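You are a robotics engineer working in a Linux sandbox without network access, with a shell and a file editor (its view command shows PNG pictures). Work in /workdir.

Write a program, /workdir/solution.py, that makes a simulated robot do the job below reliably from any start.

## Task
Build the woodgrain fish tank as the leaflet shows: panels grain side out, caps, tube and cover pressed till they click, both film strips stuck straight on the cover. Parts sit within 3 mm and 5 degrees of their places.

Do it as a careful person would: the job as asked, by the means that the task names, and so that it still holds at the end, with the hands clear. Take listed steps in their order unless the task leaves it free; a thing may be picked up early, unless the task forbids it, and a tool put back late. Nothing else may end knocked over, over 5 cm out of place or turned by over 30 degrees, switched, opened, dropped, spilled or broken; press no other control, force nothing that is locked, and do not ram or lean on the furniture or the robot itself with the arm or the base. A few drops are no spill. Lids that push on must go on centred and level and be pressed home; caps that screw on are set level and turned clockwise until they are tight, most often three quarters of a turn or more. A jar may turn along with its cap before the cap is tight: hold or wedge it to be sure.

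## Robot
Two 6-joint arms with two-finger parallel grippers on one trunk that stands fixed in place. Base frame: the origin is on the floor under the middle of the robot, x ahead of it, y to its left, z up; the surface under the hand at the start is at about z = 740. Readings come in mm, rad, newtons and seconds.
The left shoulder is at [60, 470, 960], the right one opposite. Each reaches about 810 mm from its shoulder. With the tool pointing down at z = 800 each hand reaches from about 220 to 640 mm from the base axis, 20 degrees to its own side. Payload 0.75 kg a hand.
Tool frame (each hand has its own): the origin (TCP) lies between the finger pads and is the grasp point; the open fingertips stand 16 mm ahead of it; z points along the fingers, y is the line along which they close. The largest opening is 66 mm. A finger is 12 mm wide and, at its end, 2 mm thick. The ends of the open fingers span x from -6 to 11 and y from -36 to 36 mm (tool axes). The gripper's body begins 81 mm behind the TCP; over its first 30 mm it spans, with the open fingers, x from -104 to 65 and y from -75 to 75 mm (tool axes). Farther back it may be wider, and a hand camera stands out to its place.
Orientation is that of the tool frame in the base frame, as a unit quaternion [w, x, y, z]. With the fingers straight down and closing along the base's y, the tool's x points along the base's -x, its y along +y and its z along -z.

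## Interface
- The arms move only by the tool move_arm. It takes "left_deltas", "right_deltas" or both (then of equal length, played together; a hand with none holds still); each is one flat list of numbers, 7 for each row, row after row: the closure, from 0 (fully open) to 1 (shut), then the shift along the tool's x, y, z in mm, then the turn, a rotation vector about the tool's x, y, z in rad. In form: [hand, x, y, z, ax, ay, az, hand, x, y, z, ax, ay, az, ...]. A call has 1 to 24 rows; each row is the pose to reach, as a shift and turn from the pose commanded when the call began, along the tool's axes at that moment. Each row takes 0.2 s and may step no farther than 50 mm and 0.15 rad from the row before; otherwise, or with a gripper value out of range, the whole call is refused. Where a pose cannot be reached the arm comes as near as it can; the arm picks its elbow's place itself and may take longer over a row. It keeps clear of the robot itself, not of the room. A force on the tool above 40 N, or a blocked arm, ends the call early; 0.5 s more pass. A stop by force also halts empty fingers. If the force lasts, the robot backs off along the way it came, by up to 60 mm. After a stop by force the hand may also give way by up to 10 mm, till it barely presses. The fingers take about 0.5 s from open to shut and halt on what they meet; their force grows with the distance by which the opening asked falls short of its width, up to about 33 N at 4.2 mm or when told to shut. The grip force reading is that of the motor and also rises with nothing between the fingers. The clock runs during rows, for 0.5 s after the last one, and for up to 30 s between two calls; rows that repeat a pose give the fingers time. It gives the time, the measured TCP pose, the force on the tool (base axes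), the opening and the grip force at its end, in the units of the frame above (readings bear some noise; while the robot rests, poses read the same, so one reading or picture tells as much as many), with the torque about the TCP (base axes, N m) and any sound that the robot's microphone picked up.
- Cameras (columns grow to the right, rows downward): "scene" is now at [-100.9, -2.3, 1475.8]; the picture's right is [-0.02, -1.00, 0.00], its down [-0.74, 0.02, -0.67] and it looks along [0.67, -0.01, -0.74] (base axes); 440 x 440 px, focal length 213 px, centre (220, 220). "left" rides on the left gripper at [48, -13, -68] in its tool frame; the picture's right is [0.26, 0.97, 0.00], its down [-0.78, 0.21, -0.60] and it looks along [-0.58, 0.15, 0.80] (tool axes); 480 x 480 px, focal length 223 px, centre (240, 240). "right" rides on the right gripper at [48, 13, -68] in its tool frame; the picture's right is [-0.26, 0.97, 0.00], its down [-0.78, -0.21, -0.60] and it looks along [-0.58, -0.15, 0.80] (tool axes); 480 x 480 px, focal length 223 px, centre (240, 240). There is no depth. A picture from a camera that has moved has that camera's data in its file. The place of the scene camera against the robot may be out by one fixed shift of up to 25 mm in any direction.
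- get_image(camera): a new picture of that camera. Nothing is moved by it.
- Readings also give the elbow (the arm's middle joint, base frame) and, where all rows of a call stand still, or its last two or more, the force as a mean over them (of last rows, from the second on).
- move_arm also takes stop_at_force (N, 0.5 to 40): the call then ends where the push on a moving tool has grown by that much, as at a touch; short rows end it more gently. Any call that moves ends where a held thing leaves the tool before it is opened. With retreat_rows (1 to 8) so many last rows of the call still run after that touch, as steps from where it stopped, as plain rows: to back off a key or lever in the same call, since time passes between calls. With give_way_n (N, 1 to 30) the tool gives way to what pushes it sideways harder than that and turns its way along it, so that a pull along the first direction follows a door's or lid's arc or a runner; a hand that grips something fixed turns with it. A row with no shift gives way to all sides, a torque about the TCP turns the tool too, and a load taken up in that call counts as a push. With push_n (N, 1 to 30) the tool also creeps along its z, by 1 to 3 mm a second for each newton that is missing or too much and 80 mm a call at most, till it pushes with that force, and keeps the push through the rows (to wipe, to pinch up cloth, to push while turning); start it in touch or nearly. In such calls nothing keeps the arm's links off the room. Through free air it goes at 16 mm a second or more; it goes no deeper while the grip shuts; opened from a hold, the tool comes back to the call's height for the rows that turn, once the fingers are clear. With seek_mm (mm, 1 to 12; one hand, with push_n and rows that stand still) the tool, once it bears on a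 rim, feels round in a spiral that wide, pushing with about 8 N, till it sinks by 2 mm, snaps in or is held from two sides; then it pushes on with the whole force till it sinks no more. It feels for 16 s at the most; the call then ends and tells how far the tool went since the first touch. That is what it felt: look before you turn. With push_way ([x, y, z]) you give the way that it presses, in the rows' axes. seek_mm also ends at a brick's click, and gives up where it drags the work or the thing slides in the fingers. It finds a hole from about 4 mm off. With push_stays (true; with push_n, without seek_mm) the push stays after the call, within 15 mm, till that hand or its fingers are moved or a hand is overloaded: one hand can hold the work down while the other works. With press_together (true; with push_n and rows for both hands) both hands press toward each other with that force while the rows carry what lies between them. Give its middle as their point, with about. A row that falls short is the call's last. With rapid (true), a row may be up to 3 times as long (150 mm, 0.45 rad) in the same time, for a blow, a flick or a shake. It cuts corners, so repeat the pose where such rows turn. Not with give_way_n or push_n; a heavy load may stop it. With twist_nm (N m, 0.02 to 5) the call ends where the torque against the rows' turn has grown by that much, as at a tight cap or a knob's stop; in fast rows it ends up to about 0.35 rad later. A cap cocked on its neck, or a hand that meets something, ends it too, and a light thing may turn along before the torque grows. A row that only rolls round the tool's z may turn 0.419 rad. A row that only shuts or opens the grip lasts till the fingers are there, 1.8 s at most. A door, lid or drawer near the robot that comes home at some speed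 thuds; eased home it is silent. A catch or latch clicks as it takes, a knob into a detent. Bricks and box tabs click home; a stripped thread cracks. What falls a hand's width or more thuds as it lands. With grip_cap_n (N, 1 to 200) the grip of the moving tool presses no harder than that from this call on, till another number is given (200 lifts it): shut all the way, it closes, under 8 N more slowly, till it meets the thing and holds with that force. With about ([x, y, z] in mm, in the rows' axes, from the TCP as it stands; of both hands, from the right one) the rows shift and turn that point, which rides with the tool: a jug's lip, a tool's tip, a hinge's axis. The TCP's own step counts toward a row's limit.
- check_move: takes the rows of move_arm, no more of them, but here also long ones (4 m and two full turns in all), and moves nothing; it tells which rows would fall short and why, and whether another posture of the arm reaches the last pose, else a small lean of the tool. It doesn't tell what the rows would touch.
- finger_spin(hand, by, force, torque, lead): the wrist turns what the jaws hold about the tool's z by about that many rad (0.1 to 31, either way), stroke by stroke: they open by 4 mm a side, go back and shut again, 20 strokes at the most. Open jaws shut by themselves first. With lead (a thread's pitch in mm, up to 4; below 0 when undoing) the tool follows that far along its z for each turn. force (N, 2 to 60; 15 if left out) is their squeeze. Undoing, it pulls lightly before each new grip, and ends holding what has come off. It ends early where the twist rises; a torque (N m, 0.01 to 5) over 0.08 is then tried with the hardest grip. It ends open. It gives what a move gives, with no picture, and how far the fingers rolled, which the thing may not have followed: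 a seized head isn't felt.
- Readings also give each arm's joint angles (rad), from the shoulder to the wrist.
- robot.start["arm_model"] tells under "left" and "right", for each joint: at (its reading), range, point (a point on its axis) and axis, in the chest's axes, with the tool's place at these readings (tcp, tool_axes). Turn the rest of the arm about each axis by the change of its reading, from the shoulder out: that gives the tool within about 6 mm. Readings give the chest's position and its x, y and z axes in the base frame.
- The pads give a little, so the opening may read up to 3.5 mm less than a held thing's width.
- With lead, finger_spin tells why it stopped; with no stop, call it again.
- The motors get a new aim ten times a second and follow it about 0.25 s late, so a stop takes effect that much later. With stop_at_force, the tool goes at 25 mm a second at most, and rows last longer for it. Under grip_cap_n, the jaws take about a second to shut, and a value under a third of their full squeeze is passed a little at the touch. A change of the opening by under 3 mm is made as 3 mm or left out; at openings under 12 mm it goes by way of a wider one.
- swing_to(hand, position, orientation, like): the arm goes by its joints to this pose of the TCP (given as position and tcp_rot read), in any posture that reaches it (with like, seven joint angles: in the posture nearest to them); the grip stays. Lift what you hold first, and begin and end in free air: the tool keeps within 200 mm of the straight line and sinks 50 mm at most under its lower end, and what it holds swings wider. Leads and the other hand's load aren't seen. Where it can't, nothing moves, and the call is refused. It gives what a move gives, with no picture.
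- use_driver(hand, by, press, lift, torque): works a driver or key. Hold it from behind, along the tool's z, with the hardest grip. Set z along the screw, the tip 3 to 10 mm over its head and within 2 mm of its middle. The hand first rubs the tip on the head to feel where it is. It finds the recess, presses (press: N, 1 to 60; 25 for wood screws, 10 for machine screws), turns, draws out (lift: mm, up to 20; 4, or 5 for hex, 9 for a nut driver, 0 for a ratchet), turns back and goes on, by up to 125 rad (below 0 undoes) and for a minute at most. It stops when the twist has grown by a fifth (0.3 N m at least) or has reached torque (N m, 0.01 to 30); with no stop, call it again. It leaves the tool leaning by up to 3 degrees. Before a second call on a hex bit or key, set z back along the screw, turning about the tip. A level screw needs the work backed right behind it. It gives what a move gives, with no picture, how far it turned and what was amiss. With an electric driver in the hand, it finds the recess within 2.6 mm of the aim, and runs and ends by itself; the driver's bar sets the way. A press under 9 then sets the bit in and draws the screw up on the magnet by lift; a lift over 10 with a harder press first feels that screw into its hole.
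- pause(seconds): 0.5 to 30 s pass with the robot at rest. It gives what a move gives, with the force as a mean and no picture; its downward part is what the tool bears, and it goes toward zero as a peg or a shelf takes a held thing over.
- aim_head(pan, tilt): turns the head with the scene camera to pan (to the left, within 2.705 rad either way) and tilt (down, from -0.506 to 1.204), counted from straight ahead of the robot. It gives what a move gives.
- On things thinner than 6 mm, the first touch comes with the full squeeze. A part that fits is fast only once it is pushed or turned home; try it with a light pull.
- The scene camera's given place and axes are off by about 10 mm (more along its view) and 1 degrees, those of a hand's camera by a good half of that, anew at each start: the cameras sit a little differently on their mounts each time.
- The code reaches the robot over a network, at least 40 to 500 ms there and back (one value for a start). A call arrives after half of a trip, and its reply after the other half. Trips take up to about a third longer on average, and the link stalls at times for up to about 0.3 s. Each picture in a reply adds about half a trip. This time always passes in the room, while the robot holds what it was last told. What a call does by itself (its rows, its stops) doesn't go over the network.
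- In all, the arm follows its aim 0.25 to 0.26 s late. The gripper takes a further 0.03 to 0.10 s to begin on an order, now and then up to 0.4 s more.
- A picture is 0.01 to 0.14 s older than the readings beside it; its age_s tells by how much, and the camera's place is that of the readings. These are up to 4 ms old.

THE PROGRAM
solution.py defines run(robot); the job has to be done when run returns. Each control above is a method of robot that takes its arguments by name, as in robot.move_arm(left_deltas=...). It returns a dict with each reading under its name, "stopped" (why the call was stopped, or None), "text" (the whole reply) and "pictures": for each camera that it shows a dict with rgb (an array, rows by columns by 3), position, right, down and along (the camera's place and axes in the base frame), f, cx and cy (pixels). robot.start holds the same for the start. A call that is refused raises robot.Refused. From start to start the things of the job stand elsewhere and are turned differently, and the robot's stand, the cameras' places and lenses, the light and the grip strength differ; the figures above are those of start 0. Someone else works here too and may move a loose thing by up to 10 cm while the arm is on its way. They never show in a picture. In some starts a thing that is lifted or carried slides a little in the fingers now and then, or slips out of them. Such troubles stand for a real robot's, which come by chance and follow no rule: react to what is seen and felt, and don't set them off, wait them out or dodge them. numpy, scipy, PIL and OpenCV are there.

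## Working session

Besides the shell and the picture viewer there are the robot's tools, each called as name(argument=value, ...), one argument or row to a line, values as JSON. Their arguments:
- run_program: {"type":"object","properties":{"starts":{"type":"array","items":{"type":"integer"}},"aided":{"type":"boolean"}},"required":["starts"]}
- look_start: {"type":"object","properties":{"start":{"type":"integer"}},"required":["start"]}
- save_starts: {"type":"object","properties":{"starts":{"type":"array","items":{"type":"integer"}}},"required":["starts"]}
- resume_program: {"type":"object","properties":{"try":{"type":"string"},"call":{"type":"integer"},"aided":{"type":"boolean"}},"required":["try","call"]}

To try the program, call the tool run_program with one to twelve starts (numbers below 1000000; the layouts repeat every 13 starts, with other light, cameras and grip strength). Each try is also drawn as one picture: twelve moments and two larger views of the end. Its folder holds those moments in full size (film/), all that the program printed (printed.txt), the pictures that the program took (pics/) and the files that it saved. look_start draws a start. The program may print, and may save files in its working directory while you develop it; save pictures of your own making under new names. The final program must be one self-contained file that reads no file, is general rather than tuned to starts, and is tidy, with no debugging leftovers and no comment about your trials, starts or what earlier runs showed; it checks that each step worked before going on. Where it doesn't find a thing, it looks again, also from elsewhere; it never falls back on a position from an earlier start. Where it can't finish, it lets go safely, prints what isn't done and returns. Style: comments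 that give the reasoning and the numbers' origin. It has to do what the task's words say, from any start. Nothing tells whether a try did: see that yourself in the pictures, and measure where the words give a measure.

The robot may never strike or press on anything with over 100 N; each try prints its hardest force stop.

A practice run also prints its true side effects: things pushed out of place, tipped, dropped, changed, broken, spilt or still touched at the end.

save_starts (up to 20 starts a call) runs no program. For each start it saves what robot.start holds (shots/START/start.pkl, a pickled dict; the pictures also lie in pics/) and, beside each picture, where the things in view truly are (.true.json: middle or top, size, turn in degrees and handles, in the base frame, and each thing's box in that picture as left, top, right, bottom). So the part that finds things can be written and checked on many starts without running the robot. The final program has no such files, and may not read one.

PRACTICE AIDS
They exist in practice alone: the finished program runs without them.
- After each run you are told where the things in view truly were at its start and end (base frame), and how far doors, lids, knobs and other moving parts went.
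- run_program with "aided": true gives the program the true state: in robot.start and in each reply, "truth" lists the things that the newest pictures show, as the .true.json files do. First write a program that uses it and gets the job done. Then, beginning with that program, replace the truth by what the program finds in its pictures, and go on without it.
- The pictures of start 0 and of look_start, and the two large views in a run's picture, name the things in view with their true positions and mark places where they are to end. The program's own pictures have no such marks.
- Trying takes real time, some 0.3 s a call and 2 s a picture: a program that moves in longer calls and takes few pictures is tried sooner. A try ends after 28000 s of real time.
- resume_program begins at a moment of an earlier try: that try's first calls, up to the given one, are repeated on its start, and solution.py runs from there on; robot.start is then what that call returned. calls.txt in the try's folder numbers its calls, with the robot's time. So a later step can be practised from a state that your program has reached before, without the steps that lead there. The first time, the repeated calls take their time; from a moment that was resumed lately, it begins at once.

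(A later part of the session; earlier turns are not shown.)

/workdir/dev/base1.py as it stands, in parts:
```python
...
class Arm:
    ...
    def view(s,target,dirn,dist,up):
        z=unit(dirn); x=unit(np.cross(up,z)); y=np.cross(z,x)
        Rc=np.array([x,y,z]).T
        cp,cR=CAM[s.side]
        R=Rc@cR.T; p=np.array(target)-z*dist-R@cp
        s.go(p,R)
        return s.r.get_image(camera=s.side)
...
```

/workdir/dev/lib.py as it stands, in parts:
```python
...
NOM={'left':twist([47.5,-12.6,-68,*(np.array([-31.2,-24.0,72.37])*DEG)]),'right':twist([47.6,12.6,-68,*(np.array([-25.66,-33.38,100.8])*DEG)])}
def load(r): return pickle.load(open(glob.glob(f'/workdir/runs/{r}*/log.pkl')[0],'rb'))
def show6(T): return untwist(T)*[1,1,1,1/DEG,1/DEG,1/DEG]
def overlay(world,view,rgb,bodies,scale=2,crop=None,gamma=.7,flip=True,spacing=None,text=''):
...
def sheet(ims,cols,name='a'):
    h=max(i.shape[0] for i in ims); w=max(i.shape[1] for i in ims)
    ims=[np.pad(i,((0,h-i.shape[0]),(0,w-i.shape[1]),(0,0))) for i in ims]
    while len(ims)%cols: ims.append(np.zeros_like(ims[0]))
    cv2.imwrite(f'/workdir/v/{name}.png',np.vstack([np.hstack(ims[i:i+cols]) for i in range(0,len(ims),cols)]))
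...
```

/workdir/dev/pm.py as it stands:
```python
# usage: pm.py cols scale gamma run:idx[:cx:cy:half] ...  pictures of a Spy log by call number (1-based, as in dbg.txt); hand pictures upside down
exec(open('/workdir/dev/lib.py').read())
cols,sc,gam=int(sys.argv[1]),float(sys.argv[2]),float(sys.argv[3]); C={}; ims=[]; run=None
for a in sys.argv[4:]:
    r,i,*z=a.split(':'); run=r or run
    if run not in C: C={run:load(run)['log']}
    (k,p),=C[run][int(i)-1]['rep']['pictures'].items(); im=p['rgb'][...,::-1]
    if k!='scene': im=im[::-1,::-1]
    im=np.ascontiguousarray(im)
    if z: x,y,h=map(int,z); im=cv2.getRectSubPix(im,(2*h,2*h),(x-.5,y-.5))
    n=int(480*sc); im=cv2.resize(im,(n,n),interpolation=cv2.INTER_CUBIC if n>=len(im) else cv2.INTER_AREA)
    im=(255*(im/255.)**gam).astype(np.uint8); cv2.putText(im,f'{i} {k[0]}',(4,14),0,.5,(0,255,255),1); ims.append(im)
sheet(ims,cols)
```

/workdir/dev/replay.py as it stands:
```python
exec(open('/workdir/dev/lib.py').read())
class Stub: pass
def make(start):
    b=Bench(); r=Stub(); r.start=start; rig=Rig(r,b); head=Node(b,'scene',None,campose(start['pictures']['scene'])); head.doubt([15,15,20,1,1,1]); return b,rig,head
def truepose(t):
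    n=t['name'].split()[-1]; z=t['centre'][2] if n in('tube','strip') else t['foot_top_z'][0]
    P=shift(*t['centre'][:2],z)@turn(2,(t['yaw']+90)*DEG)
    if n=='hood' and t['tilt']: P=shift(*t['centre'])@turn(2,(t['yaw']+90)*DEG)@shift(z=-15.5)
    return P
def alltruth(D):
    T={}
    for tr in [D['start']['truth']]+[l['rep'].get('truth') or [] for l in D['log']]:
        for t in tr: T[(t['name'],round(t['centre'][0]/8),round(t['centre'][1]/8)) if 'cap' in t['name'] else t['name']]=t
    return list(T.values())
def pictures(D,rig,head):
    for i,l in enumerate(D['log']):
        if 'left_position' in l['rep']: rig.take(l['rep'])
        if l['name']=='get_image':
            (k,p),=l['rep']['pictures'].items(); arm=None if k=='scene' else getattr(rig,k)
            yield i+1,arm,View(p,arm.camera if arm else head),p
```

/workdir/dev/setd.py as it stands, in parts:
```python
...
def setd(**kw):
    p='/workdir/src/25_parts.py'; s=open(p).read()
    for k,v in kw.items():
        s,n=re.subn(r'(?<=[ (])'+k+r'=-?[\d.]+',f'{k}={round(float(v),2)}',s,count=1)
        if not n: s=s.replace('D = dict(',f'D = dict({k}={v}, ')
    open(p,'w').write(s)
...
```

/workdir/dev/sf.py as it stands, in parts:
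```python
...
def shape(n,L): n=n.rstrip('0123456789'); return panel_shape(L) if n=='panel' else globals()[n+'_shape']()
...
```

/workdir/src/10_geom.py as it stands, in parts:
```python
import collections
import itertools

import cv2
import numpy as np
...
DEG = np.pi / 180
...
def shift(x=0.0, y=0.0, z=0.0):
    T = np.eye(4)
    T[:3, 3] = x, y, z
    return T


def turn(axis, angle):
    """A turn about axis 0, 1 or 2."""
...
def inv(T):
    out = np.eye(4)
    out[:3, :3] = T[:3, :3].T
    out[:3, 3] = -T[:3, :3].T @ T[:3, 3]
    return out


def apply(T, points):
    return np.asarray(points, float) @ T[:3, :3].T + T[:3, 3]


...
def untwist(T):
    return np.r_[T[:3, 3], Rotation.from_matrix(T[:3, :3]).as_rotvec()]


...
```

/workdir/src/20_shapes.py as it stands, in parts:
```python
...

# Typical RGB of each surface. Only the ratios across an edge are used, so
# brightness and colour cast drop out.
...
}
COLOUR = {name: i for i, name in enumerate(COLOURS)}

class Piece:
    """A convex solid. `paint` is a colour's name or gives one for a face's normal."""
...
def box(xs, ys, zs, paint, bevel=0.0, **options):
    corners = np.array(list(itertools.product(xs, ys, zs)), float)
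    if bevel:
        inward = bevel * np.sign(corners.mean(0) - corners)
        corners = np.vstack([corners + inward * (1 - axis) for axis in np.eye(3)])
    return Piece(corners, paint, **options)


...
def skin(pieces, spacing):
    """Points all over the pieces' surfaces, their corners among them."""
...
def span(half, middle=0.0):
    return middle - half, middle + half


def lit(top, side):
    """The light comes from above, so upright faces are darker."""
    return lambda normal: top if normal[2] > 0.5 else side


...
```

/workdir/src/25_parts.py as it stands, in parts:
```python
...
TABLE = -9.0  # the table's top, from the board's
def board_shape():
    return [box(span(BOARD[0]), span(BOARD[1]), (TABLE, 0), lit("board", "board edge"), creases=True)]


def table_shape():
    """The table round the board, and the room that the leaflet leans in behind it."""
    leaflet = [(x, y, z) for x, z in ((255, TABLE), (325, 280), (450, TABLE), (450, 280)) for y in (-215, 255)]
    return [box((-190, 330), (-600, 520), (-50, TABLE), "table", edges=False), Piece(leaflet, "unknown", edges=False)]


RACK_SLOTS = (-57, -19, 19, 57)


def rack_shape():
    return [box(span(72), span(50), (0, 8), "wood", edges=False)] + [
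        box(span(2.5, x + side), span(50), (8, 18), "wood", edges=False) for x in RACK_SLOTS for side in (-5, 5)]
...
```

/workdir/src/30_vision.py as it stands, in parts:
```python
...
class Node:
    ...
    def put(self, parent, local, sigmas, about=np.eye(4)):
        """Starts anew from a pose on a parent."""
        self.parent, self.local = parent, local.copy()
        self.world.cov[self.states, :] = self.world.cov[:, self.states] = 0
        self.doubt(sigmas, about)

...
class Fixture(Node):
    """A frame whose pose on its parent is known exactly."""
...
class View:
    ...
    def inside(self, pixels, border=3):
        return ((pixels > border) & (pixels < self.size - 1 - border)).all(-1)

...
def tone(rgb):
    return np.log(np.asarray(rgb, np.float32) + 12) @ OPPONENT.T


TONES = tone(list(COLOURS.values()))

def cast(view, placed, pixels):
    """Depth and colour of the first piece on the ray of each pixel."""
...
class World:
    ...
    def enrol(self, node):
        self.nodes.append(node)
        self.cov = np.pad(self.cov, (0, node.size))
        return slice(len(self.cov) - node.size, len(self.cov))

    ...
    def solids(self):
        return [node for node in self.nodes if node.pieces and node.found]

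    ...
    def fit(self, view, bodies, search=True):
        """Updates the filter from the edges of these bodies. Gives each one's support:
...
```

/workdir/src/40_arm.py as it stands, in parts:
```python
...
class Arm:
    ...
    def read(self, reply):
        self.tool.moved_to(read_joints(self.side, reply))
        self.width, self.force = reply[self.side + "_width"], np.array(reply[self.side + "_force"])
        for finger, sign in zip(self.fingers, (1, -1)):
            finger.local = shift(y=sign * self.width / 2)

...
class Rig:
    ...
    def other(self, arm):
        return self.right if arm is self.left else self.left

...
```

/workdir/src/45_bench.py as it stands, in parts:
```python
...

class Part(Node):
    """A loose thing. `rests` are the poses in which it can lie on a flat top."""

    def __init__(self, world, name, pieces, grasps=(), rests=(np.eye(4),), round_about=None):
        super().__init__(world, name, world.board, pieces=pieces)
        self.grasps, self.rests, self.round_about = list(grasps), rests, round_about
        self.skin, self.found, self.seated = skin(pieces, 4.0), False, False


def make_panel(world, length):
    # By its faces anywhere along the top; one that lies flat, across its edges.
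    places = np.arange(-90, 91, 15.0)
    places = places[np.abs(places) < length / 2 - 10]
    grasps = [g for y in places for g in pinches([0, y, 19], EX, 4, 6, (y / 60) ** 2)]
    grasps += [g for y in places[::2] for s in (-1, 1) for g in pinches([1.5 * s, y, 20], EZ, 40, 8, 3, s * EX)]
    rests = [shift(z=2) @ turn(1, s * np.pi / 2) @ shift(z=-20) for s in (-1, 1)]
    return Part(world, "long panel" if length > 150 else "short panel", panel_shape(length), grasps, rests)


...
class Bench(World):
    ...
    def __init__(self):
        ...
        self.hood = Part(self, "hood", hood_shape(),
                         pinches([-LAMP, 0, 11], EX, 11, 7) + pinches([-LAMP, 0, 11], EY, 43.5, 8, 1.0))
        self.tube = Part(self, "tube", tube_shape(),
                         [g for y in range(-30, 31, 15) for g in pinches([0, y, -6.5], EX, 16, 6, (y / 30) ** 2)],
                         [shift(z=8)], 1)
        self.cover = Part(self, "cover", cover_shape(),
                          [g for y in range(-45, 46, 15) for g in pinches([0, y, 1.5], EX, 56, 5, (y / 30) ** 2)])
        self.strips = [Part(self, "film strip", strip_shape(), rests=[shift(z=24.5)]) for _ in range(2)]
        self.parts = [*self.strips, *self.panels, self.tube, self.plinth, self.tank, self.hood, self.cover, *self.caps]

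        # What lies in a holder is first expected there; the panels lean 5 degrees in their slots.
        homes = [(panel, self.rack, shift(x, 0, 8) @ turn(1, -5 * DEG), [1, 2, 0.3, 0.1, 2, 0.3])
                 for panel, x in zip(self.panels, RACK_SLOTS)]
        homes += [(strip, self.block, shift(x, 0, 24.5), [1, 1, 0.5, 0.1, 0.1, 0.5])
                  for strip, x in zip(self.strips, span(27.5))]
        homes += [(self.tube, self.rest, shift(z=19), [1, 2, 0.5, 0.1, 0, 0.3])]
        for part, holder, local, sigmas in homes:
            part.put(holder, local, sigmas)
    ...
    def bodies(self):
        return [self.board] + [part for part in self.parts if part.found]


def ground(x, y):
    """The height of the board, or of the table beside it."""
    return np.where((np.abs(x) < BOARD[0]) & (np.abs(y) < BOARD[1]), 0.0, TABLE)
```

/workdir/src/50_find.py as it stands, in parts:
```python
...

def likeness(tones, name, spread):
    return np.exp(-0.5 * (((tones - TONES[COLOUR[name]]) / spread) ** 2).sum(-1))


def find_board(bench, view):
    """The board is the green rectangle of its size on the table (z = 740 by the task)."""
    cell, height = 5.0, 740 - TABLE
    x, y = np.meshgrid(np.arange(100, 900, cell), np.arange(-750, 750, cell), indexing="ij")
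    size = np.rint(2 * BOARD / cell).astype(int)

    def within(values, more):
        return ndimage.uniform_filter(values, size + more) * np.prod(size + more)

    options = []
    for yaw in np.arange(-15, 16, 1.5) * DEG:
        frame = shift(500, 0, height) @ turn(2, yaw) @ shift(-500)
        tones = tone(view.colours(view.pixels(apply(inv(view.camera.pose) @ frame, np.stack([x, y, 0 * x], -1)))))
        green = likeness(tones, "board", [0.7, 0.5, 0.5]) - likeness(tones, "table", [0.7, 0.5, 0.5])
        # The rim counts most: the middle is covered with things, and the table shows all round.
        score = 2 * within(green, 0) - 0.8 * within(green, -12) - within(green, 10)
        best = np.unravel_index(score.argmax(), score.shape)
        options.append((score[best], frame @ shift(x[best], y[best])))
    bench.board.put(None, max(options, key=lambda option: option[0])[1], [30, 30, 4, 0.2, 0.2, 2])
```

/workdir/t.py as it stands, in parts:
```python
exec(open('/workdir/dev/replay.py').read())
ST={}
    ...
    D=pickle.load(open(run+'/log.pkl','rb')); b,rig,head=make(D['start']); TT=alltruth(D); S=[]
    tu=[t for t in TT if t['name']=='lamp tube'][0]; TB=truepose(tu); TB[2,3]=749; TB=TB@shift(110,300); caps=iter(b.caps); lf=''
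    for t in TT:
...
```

```bash
cd /workdir && cat > t2.py <<'EOF'
exec(open('/workdir/dev/replay.py').read())
D=load('010_start8'); b,rig,head=make(D['start']); TT=alltruth(D); ims=[]
tu=[t for t in TT if t['name']=='lamp tube'][0]; TB=truepose(tu); TB[2,3]=749; TB=TB@shift(110,300); caps=iter(b.caps)
for t in TT:
    n=t['name'].split()[-1]
    if n in('plinth','tank','hood','cover','cap'): p=next(caps,None) if n=='cap' else getattr(b,n); p.put(b.board,inv(TB)@truepose(t),[1,1,.5,.1+t['tilt'],.1+t['tilt'],1]); p.found=True
for i,arm,v,p in pictures(D,rig,head):
    if i>24: break
    if not arm: find_board(b,v)
    else: b.fit(v,arm.fingers)
    B=[b.board,*b.strips,*b.panels,b.tube]
    s=b.fit(v,B); print(i,[(round(float(x[0]),2),int(x[1])) for x in s.values()])
    if i in (6,14,19,21,23,4): ims.append(overlay(b,v,p['rgb'],B,1.0,flip=bool(arm),spacing=2))
sheet(ims,3)
EOF
python3 t2.py
```

```text
4 [(0.98, 45), (0.8, 10), (1.0, 15), (1.0, 1), (1.0, 2), (1.0, 5), (0.5, 2), (0.92, 12)]
6 [(0.72, 217), (1.0, 10), (0.8, 5), (0.98, 59), (0.98, 55), (1.0, 91), (1.0, 88), (0.0, 0)]
8 [(1.0, 136), (0.0, 0), (0.0, 0), (0.95, 21), (1.0, 46), (1.0, 107), (1.0, 59), (0.0, 0)]
10 [(0.99, 116), (0.0, 0), (0.0, 0), (0.0, 0), (0.0, 0), (0.0, 0), (0.93, 81), (0.0, 0)]
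12 [(1.0, 112), (1.0, 52), (1.0, 57), (0.0, 0), (0.0, 0), (0.0, 0), (0.8, 15), (1.0, 13)]
14 [(0.63, 240), (0.88, 40), (0.98, 49), (0.82, 11), (0.95, 20), (0.98, 49), (0.98, 49), (0.0, 0)]
16 [(0.99, 169), (0.91, 32), (1.0, 19), (0.99, 90), (1.0, 88), (0.99, 111), (0.85, 107), (0.92, 13)]
19 [(0.52, 44), (0.5, 2), (0.85, 13), (0.0, 0), (0.0, 0), (0.0, 0), (0.0, 0), (0.39, 41)]
21 [(0.7, 57), (0.0, 0), (0.0, 0), (0.0, 0), (0.0, 0), (0.0, 0), (0.0, 0), (0.0, 0)]
23 [(0.04, 69), (0.0, 0), (0.0, 0), (0.0, 0), (0.0, 0), (0.0, 0), (0.0, 0), (0.0, 0)]
```

View /workdir/v/a.png

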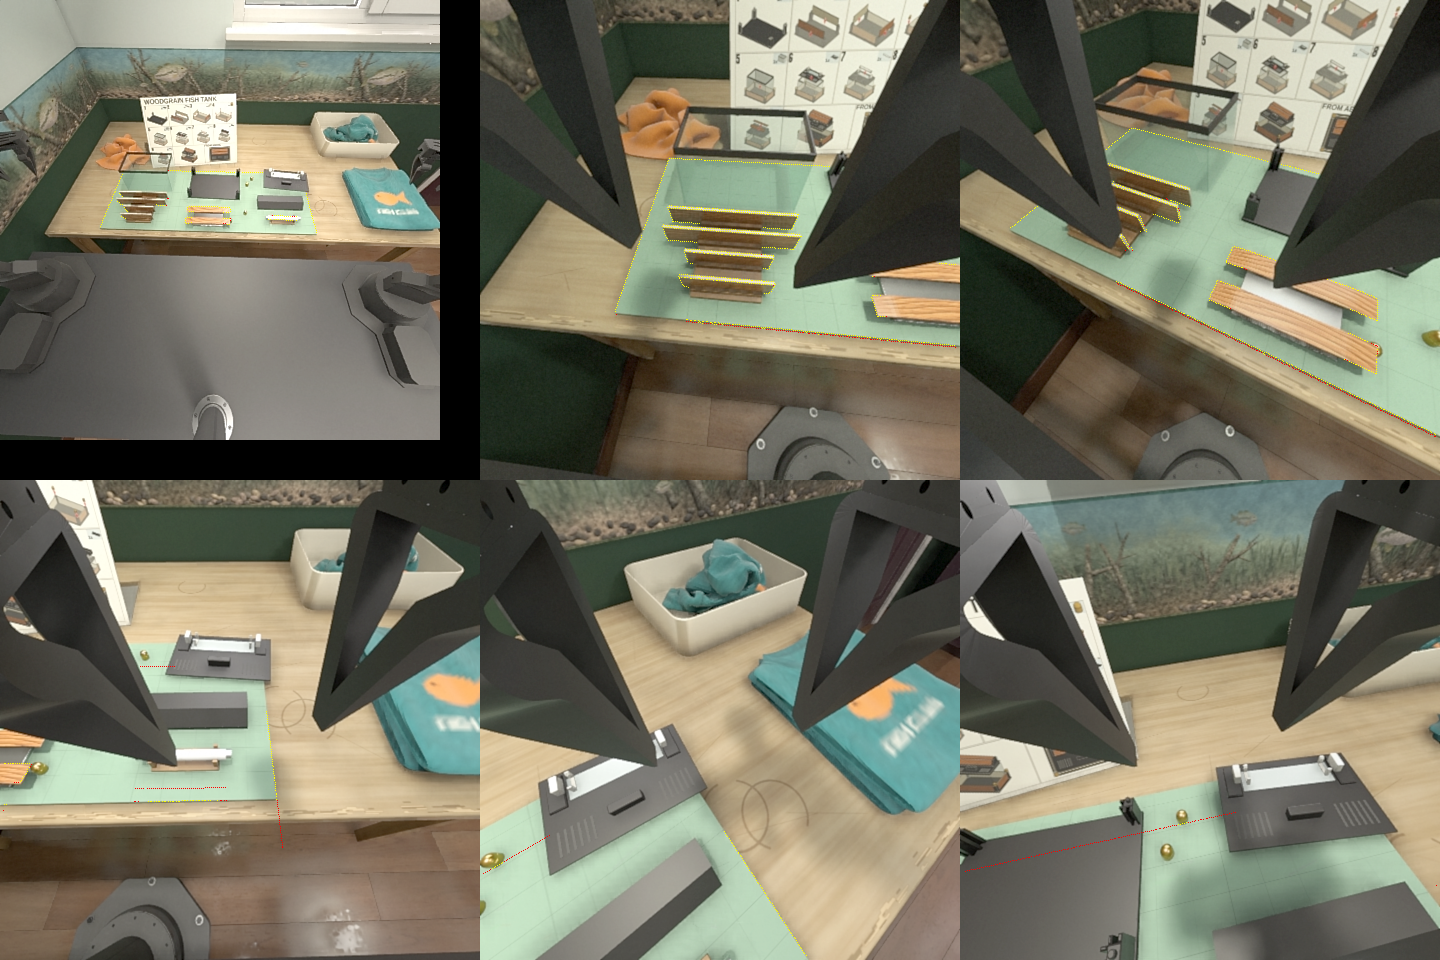

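```bash
cd /workdir && python3 - <<'EOF'
import re
def sub(f,a,b):
    s=open(f).read(); assert s.count(a)==1,(f,a,s.count(a)); open(f,'w').write(s.replace(a,b))
s=open('src/20_shapes.py').read()
i=s.index('# Typical RGB'); j=s.index('COLOUR = {')
s=s[:i]+'''# Each surface's median RGB in pictures balanced on the board, and the spread of its hue.
COLOURS = {
    "table": ((175, 153, 106), 0.1), "board": ((145, 180, 140), 0.1),
    "dark": ((80, 79, 70), 0.1), "shade": ((33, 34, 28), 0.15),
    "grain": ((220, 150, 90), 0.25), "grain side": ((100, 66, 33), 0.3),
    "pale": ((230, 218, 177), 0.08), "pale side": ((125, 116, 88), 0.08),
    "wood": ((110, 84, 55), 0.2), "white": ((212, 214, 197), 0.1), "silver": ((195, 203, 188), 0.08),
    "gold": ((125, 106, 32), 0.35), "unknown": ((128, 128, 128), 9.0),
}
'''+s[j:]
open('src/20_shapes.py','w').write(s)
sub('src/25_parts.py','lit("board", "board edge")','lit("board", "table")')
sub('src/25_parts.py','((255, TABLE), (325, 280), (450, TABLE), (450, 280)) for y in (-215, 255)]','((215, TABLE), (290, 280), (450, TABLE), (450, 280)) for y in (-150, 320)]')
sub('src/30_vision.py','TONES = tone(list(COLOURS.values()))','TONES = tone([rgb for rgb, _ in COLOURS.values()])')
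sub('src/30_vision.py','''        self.nodes.append(node)
''','''        if node.size or node.pieces:
            self.nodes.append(node)
''')
EOF
cat > dev/ed.py <<'EOF'
def sub(f,a,b):
    f=f if '/' in f else __import__('glob').glob(f'/workdir/src/{f}*')[0]
    s=open(f).read(); assert s.count(a)==1,(f,a,s.count(a)); open(f,'w').write(s.replace(a,b))
def between(f,a,b,new):
    """replaces from the start of a up to (not including) b; b=None: to the end"""
    f=f if '/' in f else __import__('glob').glob(f'/workdir/src/{f}*')[0]
    s=open(f).read(); assert s.count(a)==1,(f,a,s.count(a)); i=s.index(a); j=len(s) if b is None else s.index(b,i+1); open(f,'w').write(s[:i]+new+s[j:])
EOF
python3 - <<'EOF'
import json,glob,numpy as np
for s in range(13):
    T={}
    for k in (s,s+13,s+26):
      for f in glob.glob(f'/workdir/shots/{k}/pics/000_*.true.json'):
        for t in json.load(open(f))['things']: T[t['name']]=t
    tu=T['lamp tube']['centre']; B=np.array([tu[0]+110,tu[1]+300,749])
    print(s,B[:2],[(n,(np.array(t['centre'])-B).round(0).tolist(),t['size'],t['yaw'],t['tilt']) for n,t in T.items() if 'leaflet' in n or not any(k in n for k in ('panel','cap','tank','cover','tube','film'))])
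print(T.keys())
EOF
```

```text
0 [445.   0.] []
1 [496.  45.] []
2 [445.  50.] []
3 [495.   0.] []
4 [445. 100.] [('green project board', [0.0, 0.0, -5.0], [860.0, 340.0, 9.0], -90.0, 0)]
5 [445. 100.] []
6 [495.   0.] []
7 [445.  50.] []
8 [495.  50.] []
9 [443.  44.] []
10 [445.  50.] []
11 [445.  50.] []
12 [495.   0.] []
dict_keys(['fish tank plinth', 'long woodgrain panel', 'short woodgrain panel', 'small clear tank', 'small tank hood', 'small woodgrain film strip', 'corner cap', 'lamp tube', 'light cover', 'waxed film block'])
```

```bash
cd /workdir && python3 dev/pm.py 4 0.8 0.9 $(for s in 0 1 15 3 4 5 6 7 8 9 11 12; do echo "010_start$s/../010_start$s:4:220:160:130"; done) 2>&1 | tail -3
```

```text
(no output)
```

View /workdir/v/a.png

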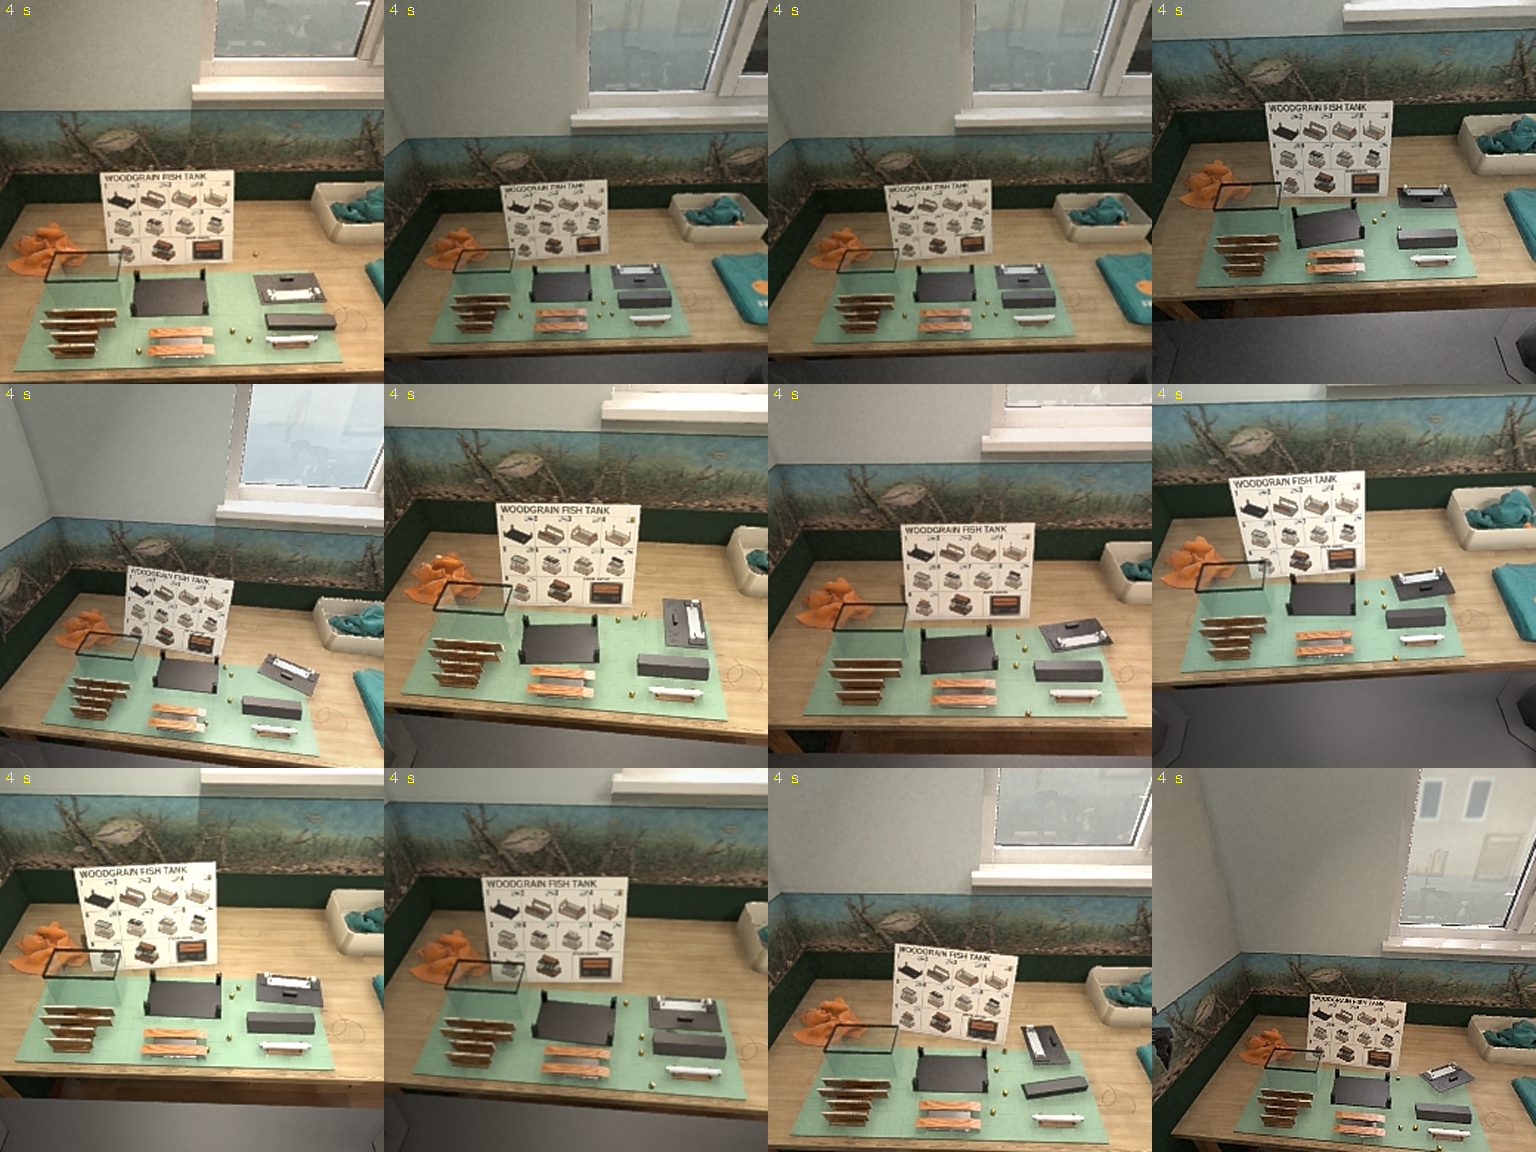

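```bash
cd /workdir && python3 - <<'EOF'
exec(open('dev/ed.py').read())
between('25','def table_shape','RACK_SLOTS =','''def table_shape():
    """The table, as far as it matters round the board."""
    return [box((-190, 430), (-600, 520), (-50, TABLE), "table", edges=False)]


def leaflet_shape():
    """It leans on its stand like a tent."""
    return [Piece([(x, y, z) for x, z in ((-96, 0), (0, 265), (96, 0)) for y in span(210)], "white", edges=False)]


''')
between('45','class Part(Node)','def make_panel','''class Part(Node):
    """A loose thing. `rests` are the poses in which it can lie on a flat top."""

    def __init__(self, world, name, pieces, grasps=(), rests=(np.eye(4),), round_about=None):
        super().__init__(world, name, world.board, pieces=pieces)
        self.grasps, self.rests, self.round_about = list(grasps), rests, round_about
        corners = np.vstack([piece.points for piece in pieces])
        self.middle, self.radius = (corners.min(0) + corners.max(0)) / 2, np.linalg.norm(np.ptp(corners, axis=0)) / 2
        self.skin, self.found, self.seated = skin(pieces, max(self.radius / 25, 3)), False, False


''')
sub('45','''        self.parts = [*self.strips, *self.panels, self.tube, self.plinth, self.tank, self.hood, self.cover, *self.caps]
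''','''        self.leaflet = Part(self, "leaflet", leaflet_shape())
        # Of things of one colour the larger comes first, as the smaller would fit into its outline.
        self.parts = [self.leaflet, self.plinth, self.hood, self.cover, self.tank,
                      *self.panels[::-1], *self.strips, self.tube, *self.caps]
''')
between('50','def likeness','def find_board','''def likeness(tones, colour, slack=0.0):
    """From 0 to 1. Shade and glare change a surface's brightness by a factor of about 1.6."""
    miss = tones - TONES[colour]
    return np.exp(-0.5 * ((miss[..., 0] / 0.5) ** 2 + (miss[..., 1:] ** 2).sum(-1) / (SPREADS[colour] + slack) ** 2))


''')
sub('50','''        green = likeness(tones, "board", [0.7, 0.5, 0.5]) - likeness(tones, "table", [0.7, 0.5, 0.5])
''','''        green = likeness(tones, COLOUR["board"], CAST) - likeness(tones, COLOUR["table"], CAST)
''')
sub('50','def likeness','''CAST = 0.4  # how far a camera's colour cast may shift a hue


def likeness''')
sub('30','''for rgb, _ in COLOURS.values()])
''','''for rgb, _ in COLOURS.values()])
SPREADS = np.array([spread for _, spread in COLOURS.values()])
''')
open('src/50_find.py','a').write('''class Sight:
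    """A view kept for later, pinned to the board, with what the known things should show in it."""

    STEP = 2

    def __init__(self, bench, view):
        self.view = copy.copy(view)
        self.view.camera = Fixture(bench, "camera", bench.board, inv(bench.board.pose) @ view.camera.pose)
        self.grid = np.stack(np.meshgrid(*[np.arange(0.0, view.size, self.STEP)] * 2), -1)
        self.depth, self.colour = np.full(self.grid.shape[:2], np.inf), np.zeros(self.grid.shape[:2], int)
        for body in bench.solids():
            self.add(body)
        tones = tone(view.colours(self.grid))
        plain = np.isfinite(self.depth) & np.isin(self.colour, [COLOUR["board"], COLOUR["table"]])
        self.tones = tones - np.median((tones - TONES[self.colour])[plain], 0)

    def add(self, body):
        frame = inv(self.view.camera.pose) @ body.pose
        hits = cast(self.view, [(piece, frame) for piece in body.pieces], self.grid.reshape(-1, 2))
        depth, colour = (a.reshape(self.depth.shape) for a in hits)
        self.depth, self.colour = np.minimum(depth, self.depth), np.where(depth < self.depth, colour, self.colour)

    def votes(self, colours):
        """Per pixel: 1 for one of these colours that no known thing accounts for, -0.5 for any other."""
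        match = np.max([likeness(self.tones, colour) for colour in colours], 0)
        known = likeness(self.tones, self.colour) * np.isfinite(self.depth)
        return np.where(match > 0.08, match > 2 * known, -0.5)

    def gather(self, votes, points):
        """The votes for points in the board's frame; none for those that are hidden."""
        points = apply(inv(self.view.camera.local), points)
        pixels = self.view.pixels(points)
        u, v = np.moveaxis(np.clip(np.rint(pixels / self.STEP), 0, len(votes) - 1).astype(int), -1, 0)
        return votes[v, u] * (self.view.inside(pixels) & (self.depth[v, u] > points[..., 2] - 6))


def likely_poses(part, sights, count):
    """The poses at rest in which the part's surface gathers most votes from all sights."""
    cell = float(np.clip(part.radius / 30, 3, 10))
    x, y = np.meshgrid(np.arange(-190, 430, cell), np.arange(-600, 520, cell), indexing="ij")
    shown = [piece for piece in part.pieces if not piece.glass]
    colours = set(np.concatenate([piece.colours for piece in shown])) - {COLOUR["unknown"]}
    votes = [sight.votes(colours) for sight in sights]
    points = skin(shown, max(part.radius / 12, 3))

    @functools.lru_cache(None)
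    def layer(level):
        places = np.stack([x, y, ground(x, y) + level * cell], -1)
        return sum(sight.gather(vote, places) for sight, vote in zip(sights, votes)).astype(np.float32)

    options, rim = [], int(1.5 * part.radius / cell) + 2
    for rest, yaw in itertools.product(part.rests, np.arange(0, 360, 5 if part.radius > 50 else 90) * DEG):
        total = np.zeros(np.add(x.shape, 2 * rim), np.float32)
        for i, j, level in np.rint(apply(turn(2, yaw) @ rest, points) / cell).astype(int):
            total[rim - i:rim - i + x.shape[0], rim - j:rim - j + x.shape[1]] += layer(level)
        total = total[rim:-rim, rim:-rim] / len(points)
        at = np.unravel_index(total.argmax(), total.shape)
        options.append((total[at], shift(x[at], y[at], ground(x[at], y[at])) @ turn(2, yaw) @ rest))
    poses = []
    for score, pose in sorted(options, key=lambda option: -option[0]):
        if all(np.linalg.norm(untwist(inv(pose) @ other) / [40, 40, 40, 0.4, 0.4, 0.4]) > 1 for _, other in poses):
            poses.append((score, pose))
    return poses[:count]


''')
sub('10','import collections\n','import collections\nimport copy\nimport functools\n')
EOF
cat > t.py <<'EOF'
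exec(open('/workdir/dev/replay.py').read())
for run in sorted(glob.glob('runs/010_*'))[int(sys.argv[1])::2]:
    D=pickle.load(open(run+'/log.pkl','rb')); b,rig,head=make(D['start']); TT=alltruth(D); S=[]; sights=[]
    tu=[t for t in TT if t['name']=='lamp tube'][0]; TB=truepose(tu); TB[2,3]=749; TB=TB@shift(110,300)
    L=D['log']; D['log']=L[:4]+L[14:16]+L[4:14]+L[27:29]+L[17:27]; t0=time.time()
    for i,arm,v,p in pictures(D,rig,head):
        if not arm: find_board(b,v)
        else: b.fit(v,arm.fingers)
        s=b.fit(v,[b.board,*b.strips,*b.panels,b.tube]); n=sum(x[1] for x in s.values()); S.append(sum(x[0]*x[1] for x in s.values())/max(n,1)); sights.append(Sight(b,v))
    o=[f'{run[9:]} {(np.array(S)*100).astype(int)} {time.time()-t0:.0f}s']
    for p in b.parts:
        if p.found: continue
        t0=time.time(); P=likely_poses(p,sights,3); p.put(b.board,P[0][1],np.ones(6)); p.found=True
        for s in sights: s.add(p)
        E=[show6(inv(truepose(t))@TB@p.local)[[0,1,5]] for t in TT if t['name'].split()[-1]==p.name] or [np.zeros(3)]
        o.append(f"{p.name[:2]} {'/'.join(f'{s:.1f}' for s,_ in P)} {min(E,key=lambda e:np.hypot(*e[:2])).round().astype(int)}")
    print(*o)
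EOF
time (python3 t.py 0 & python3 t.py 1; wait)
```

```text
start1 [94 97 98 97 98 92 97 87 87 65 85 91 93] 3s le 2.8/2.7/2.5 [0 0 0] pl 5.4/5.4/4.2 [ -4   0 180] ho 7.1/7.1/5.9 [   0   -5 -179] co 5.1/4.9/3.1 [  6  -2 179] ta 0.7/0.7/0.0 [ -2   1 180] ca 1.0/1.0/1.0 [-1  3  6] ca 0.6/0.6/0.6 [   1    0 -160] ca 0.5/0.5/0.5 [-1  0 15] ca 0.5/0.5/0.5 [  1   2 -98]
start12 [92 93 98 98 96 94 97 85 87 82 76 93 90] 3s le 1.2/1.2/1.2 [0 0 0] pl 5.0/5.0/3.9 [ -2   3 180] ho 6.3/6.2/5.3 [  1  -6 178] co 5.0/4.7/2.8 [  5  -3 180] ta 1.0/0.9/0.0 [  2   4 180] ca 0.5/0.5/0.5 [  2  -2 129] ca 0.2/0.2/0.2 [ 1  0 63] ca 0.0/0.0/0.0 [ 14 178 129] ca 0.0/0.0/0.0 [ 14 178 129]
start3 [90 96 99 94 95 93 98 85 83 75 68 92 89] 2s le 2.6/2.6/2.5 [0 0 0] pl 5.3/5.2/4.0 [  -3   -3 -179] ho 5.2/5.1/4.3 [ 2 -1  4] co 5.7/5.3/3.1 [  5  -3 180] ta 1.5/1.4/0.0 [  2   4 180] ca 1.7/1.7/1.7 [ 1 -2 60] ca 0.9/0.9/0.9 [ -1   2 107] ca 0.8/0.8/0.8 [  -1   -1 -102] ca 0.0/0.0/0.0 [ 81 -68  60]
start5 [92 96 94 94 98 90 94 86 91 72 83 88 94] 3s le 2.5/2.5/2.3 [ 26  22 177] pl 5.3/5.3/4.2 [ 1  4 -1] ho 7.1/7.1/5.8 [3 1 1] co 4.4/4.4/2.3 [-2  1  0] ta 1.5/1.4/0.0 [2 0 0] ca 2.3/2.2/2.1 [-12  -3  11] ca 1.0/1.0/1.0 [ -1   5 -57] ca 0.5/0.5/0.5 [   1   -1 -123] ca 0.2/0.1/0.1 [ 402 -408  -93]
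start7 [89 87 89 96 89 85 93 80 84 48 53 87 87] 3s le 3.0/3.0/2.6 [13 14 -2] pl 5.4/5.3/4.3 [ 4 -2  4] ho 7.2/7.1/5.9 [ 8 -3  3] co 4.1/4.0/2.1 [-2  1  0] ta 1.1/1.0/0.0 [  2   0 180] ca 0.8/0.8/0.8 [ -1  -1 -39] ca 0.4/0.4/0.4 [  1   0 155] ca 0.0/0.0/0.0 [ -89  167 -132] ca 0.0/0.0/0.0 [ -89  167 -132]
start9 [ 99  97  91  98  99  96  93  97  98 100 100  94  95] 2s le 2.8/2.7/2.6 [16 11 -9] pl 4.8/4.8/3.7 [1 2 3] ho 7.6/7.6/6.3 [4 2 0] co 4.5/4.4/2.6 [-2  1  0] ta 1.9/1.8/0.0 [-1  5  0] ca 0.7/0.7/0.7 [ -1   0 103] ca 0.4/0.4/0.4 [   0    1 -179] ca 0.0/0.0/0.0 [  -2    1 -169] ca 0.0/0.0/0.0 [210  21 103]
start0 [ 95  94  89  98 100  91  97  93  90  68  85  92  95] 3s le 2.9/2.9/2.8 [23  9 -6] pl 4.6/4.6/3.5 [ -2   1 180] ho 6.8/6.7/5.6 [ -2   3 178] co 4.0/3.6/2.1 [-1  1  2] ta 0.9/0.7/0.0 [  2  -4 180] ca 2.7/2.7/2.5 [-8  3 -5] ca 0.5/0.5/0.5 [  0   0 -66] ca 0.3/0.3/0.2 [ 443 -236 -114] ca 0.1/0.1/0.1 [ 1  1 86]
start11 [94 97 90 98 99 94 97 90 91 70 83 88 90] 3s le 2.1/2.0/1.9 [-12   9 176] pl 4.8/4.7/3.5 [ 3 -2  0] ho 7.0/6.9/5.7 [ 1 -3  0] co 3.9/3.7/2.5 [ 3  5 -1] ta 0.9/0.9/0.0 [  2   0 180] ca 1.2/1.2/1.2 [ 1  1 24] ca 0.8/0.8/0.8 [ -1   1 107] ca 0.5/0.5/0.5 [  1  -1 -14] ca 0.0/0.0/0.0 [ 0 -3 67]
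start15 [ 98  98  92  98  97  96  98  97  98 100 100  95  93] 2s le 1.3/1.3/1.3 [ 18  14 -10] pl 4.6/4.5/3.3 [ -2  -2 180] ho 7.4/7.3/6.1 [4 1 0] co 4.0/3.9/2.1 [-2  1  0] ta 1.2/1.1/0.0 [  2   0 180] ca 0.5/0.5/0.5 [ -1  -1 172] ca 0.1/0.1/0.1 [ 2 -1  0] ca 0.0/0.0/0.0 [296  74 127] ca 0.0/0.0/0.0 [296  74 127]
start4 [82 91 88 95 90 82 91 80 82 29 51 74 87] 3s le 2.5/2.5/2.5 [-14  -2  -7] pl 5.8/5.7/4.6 [ -3  -2 180] ho 7.3/7.3/6.2 [ 9 -1  2] co 4.3/4.3/2.2 [-2  1  0] ta 1.1/1.1/0.0 [  2   0 180] ca 1.3/1.2/1.2 [-462  190   63] ca 0.8/0.8/0.8 [-1  0 74] ca 0.4/0.4/0.3 [-532  206  123] ca 0.3/0.3/0.2 [-524  223   -6]
start6 [92 94 98 94 99 89 98 86 77 71 67 94 91] 2s le 2.8/2.7/2.7 [0 0 0] pl 4.9/4.9/3.9 [3 2 0] ho 6.0/5.9/5.0 [-2  6  3] co 5.5/5.3/3.0 [  5  -3 180] ta 0.8/0.8/0.0 [2 4 0] ca 0.5/0.5/0.5 [ 1  1 82] ca 0.5/0.5/0.5 [-1 -2  1] ca 0.4/0.4/0.4 [-1  0 56] ca 0.0/0.0/0.0 [134 519   1]
start8 [91 91 98 99 90 88 96 80 77 62 60 90 85] 3s le 2.5/2.4/2.3 [0 0 0] pl 5.0/5.0/3.9 [3 2 2] ho 7.2/7.2/6.0 [ 6 -4  1] co 6.3/5.9/3.4 [  5   1 180] ta 1.4/1.4/0.0 [  2   0 180] ca 1.5/1.4/1.4 [-596  -76   89] ca 0.8/0.8/0.8 [  14    5 -122] ca 0.5/0.5/0.5 [-602 -109   89] ca 0.5/0.5/0.5 [-588  -58 -112]
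real	0m57.148s
user	1m49.694s
sys	0m1.539s
```

```bash
cd /workdir && cat > t2.py <<'EOF'
exec(open('/workdir/dev/replay.py').read())
ims=[];big=[];G=[]
for r in ('010_start7','010_start4','010_start9','010_start8'):
  D=load(r); b,rig,head=make(D['start']); TT=alltruth(D)
  L=D['log']; D['log']=L[:4]+L[14:16]+L[4:14]+L[27:29]+L[17:27]
  tu=[t for t in TT if t['name']=='lamp tube'][0]; TB=truepose(tu); TB[2,3]=749; TB=TB@shift(110,300); caps=iter(b.caps)
  for t in TT:
    n=t['name'].split()[-1]
    if n in('plinth','tank','hood','cover','cap'): p=next(caps,None) if n=='cap' else getattr(b,n); p.put(b.board,inv(TB)@truepose(t),[1,1,.5,.1+t['tilt'],.1+t['tilt'],1]); p.found=True
  S=[];row=[]
  for i,arm,v,p in pictures(D,rig,head):
    if not arm: find_board(b,v)
    else: b.fit(v,arm.fingers)
    B=b.bodies(); s=b.fit(v,B); S.append(s[b.board][0]); sg=Sight(b,v)
    m=sg.colour==COLOUR['gold']; G.append(sg.tones[m])
    if arm and len(S)==8: big.append(overlay(b,v,p['rgb'],B,.8,flip=True,spacing=4))
    for c in b.caps[:2]:
        X=apply(inv(v.camera.pose)@c.pose,[0,0,9]); u=v.pixels(X)
        if X[2]>0 and v.inside(u,14) and s[c][1]>2:
            im=cv2.resize(cv2.getRectSubPix(np.ascontiguousarray(p['rgb'][...,::-1]),(24,24),tuple(map(float,u))),(96,96),interpolation=0); cv2.putText(im,f'{s[c][0]:.1f} {s[c][1]}',(2,10),0,.35,(0,0,255)); row.append(im)
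  print(r,np.array(S)); ims.append(np.hstack((row*2)[:16]))
cv2.imwrite('v/a.png',np.vstack(ims+[np.hstack(big)]))
G=np.concatenate(G); print(np.percentile(G,[10,25,50,75,90],axis=0))
EOF
python3 t2.py
```

```text
010_start7 [0.99 0.98 1.   1.   0.99 1.   1.   1.   1.   1.   1.   1.   1.  ]
010_start4 [1.   1.   1.   1.   0.99 1.   1.   0.99 1.   1.   1.   1.   1.  ]
010_start9 [1.   0.99 1.   1.   1.   1.   1.   0.99 1.   1.   1.   1.   1.  ]
010_start8 [1. 1. 1. 1. 1. 1. 1. 1. 1. 1. 1. 1. 1.]
[[ 4.29 -0.25  0.51]
 [ 4.4  -0.1   0.7 ]
 [ 4.57  0.09  1.03]
 [ 4.85  0.29  1.39]
 [ 5.14  0.45  1.58]]
```

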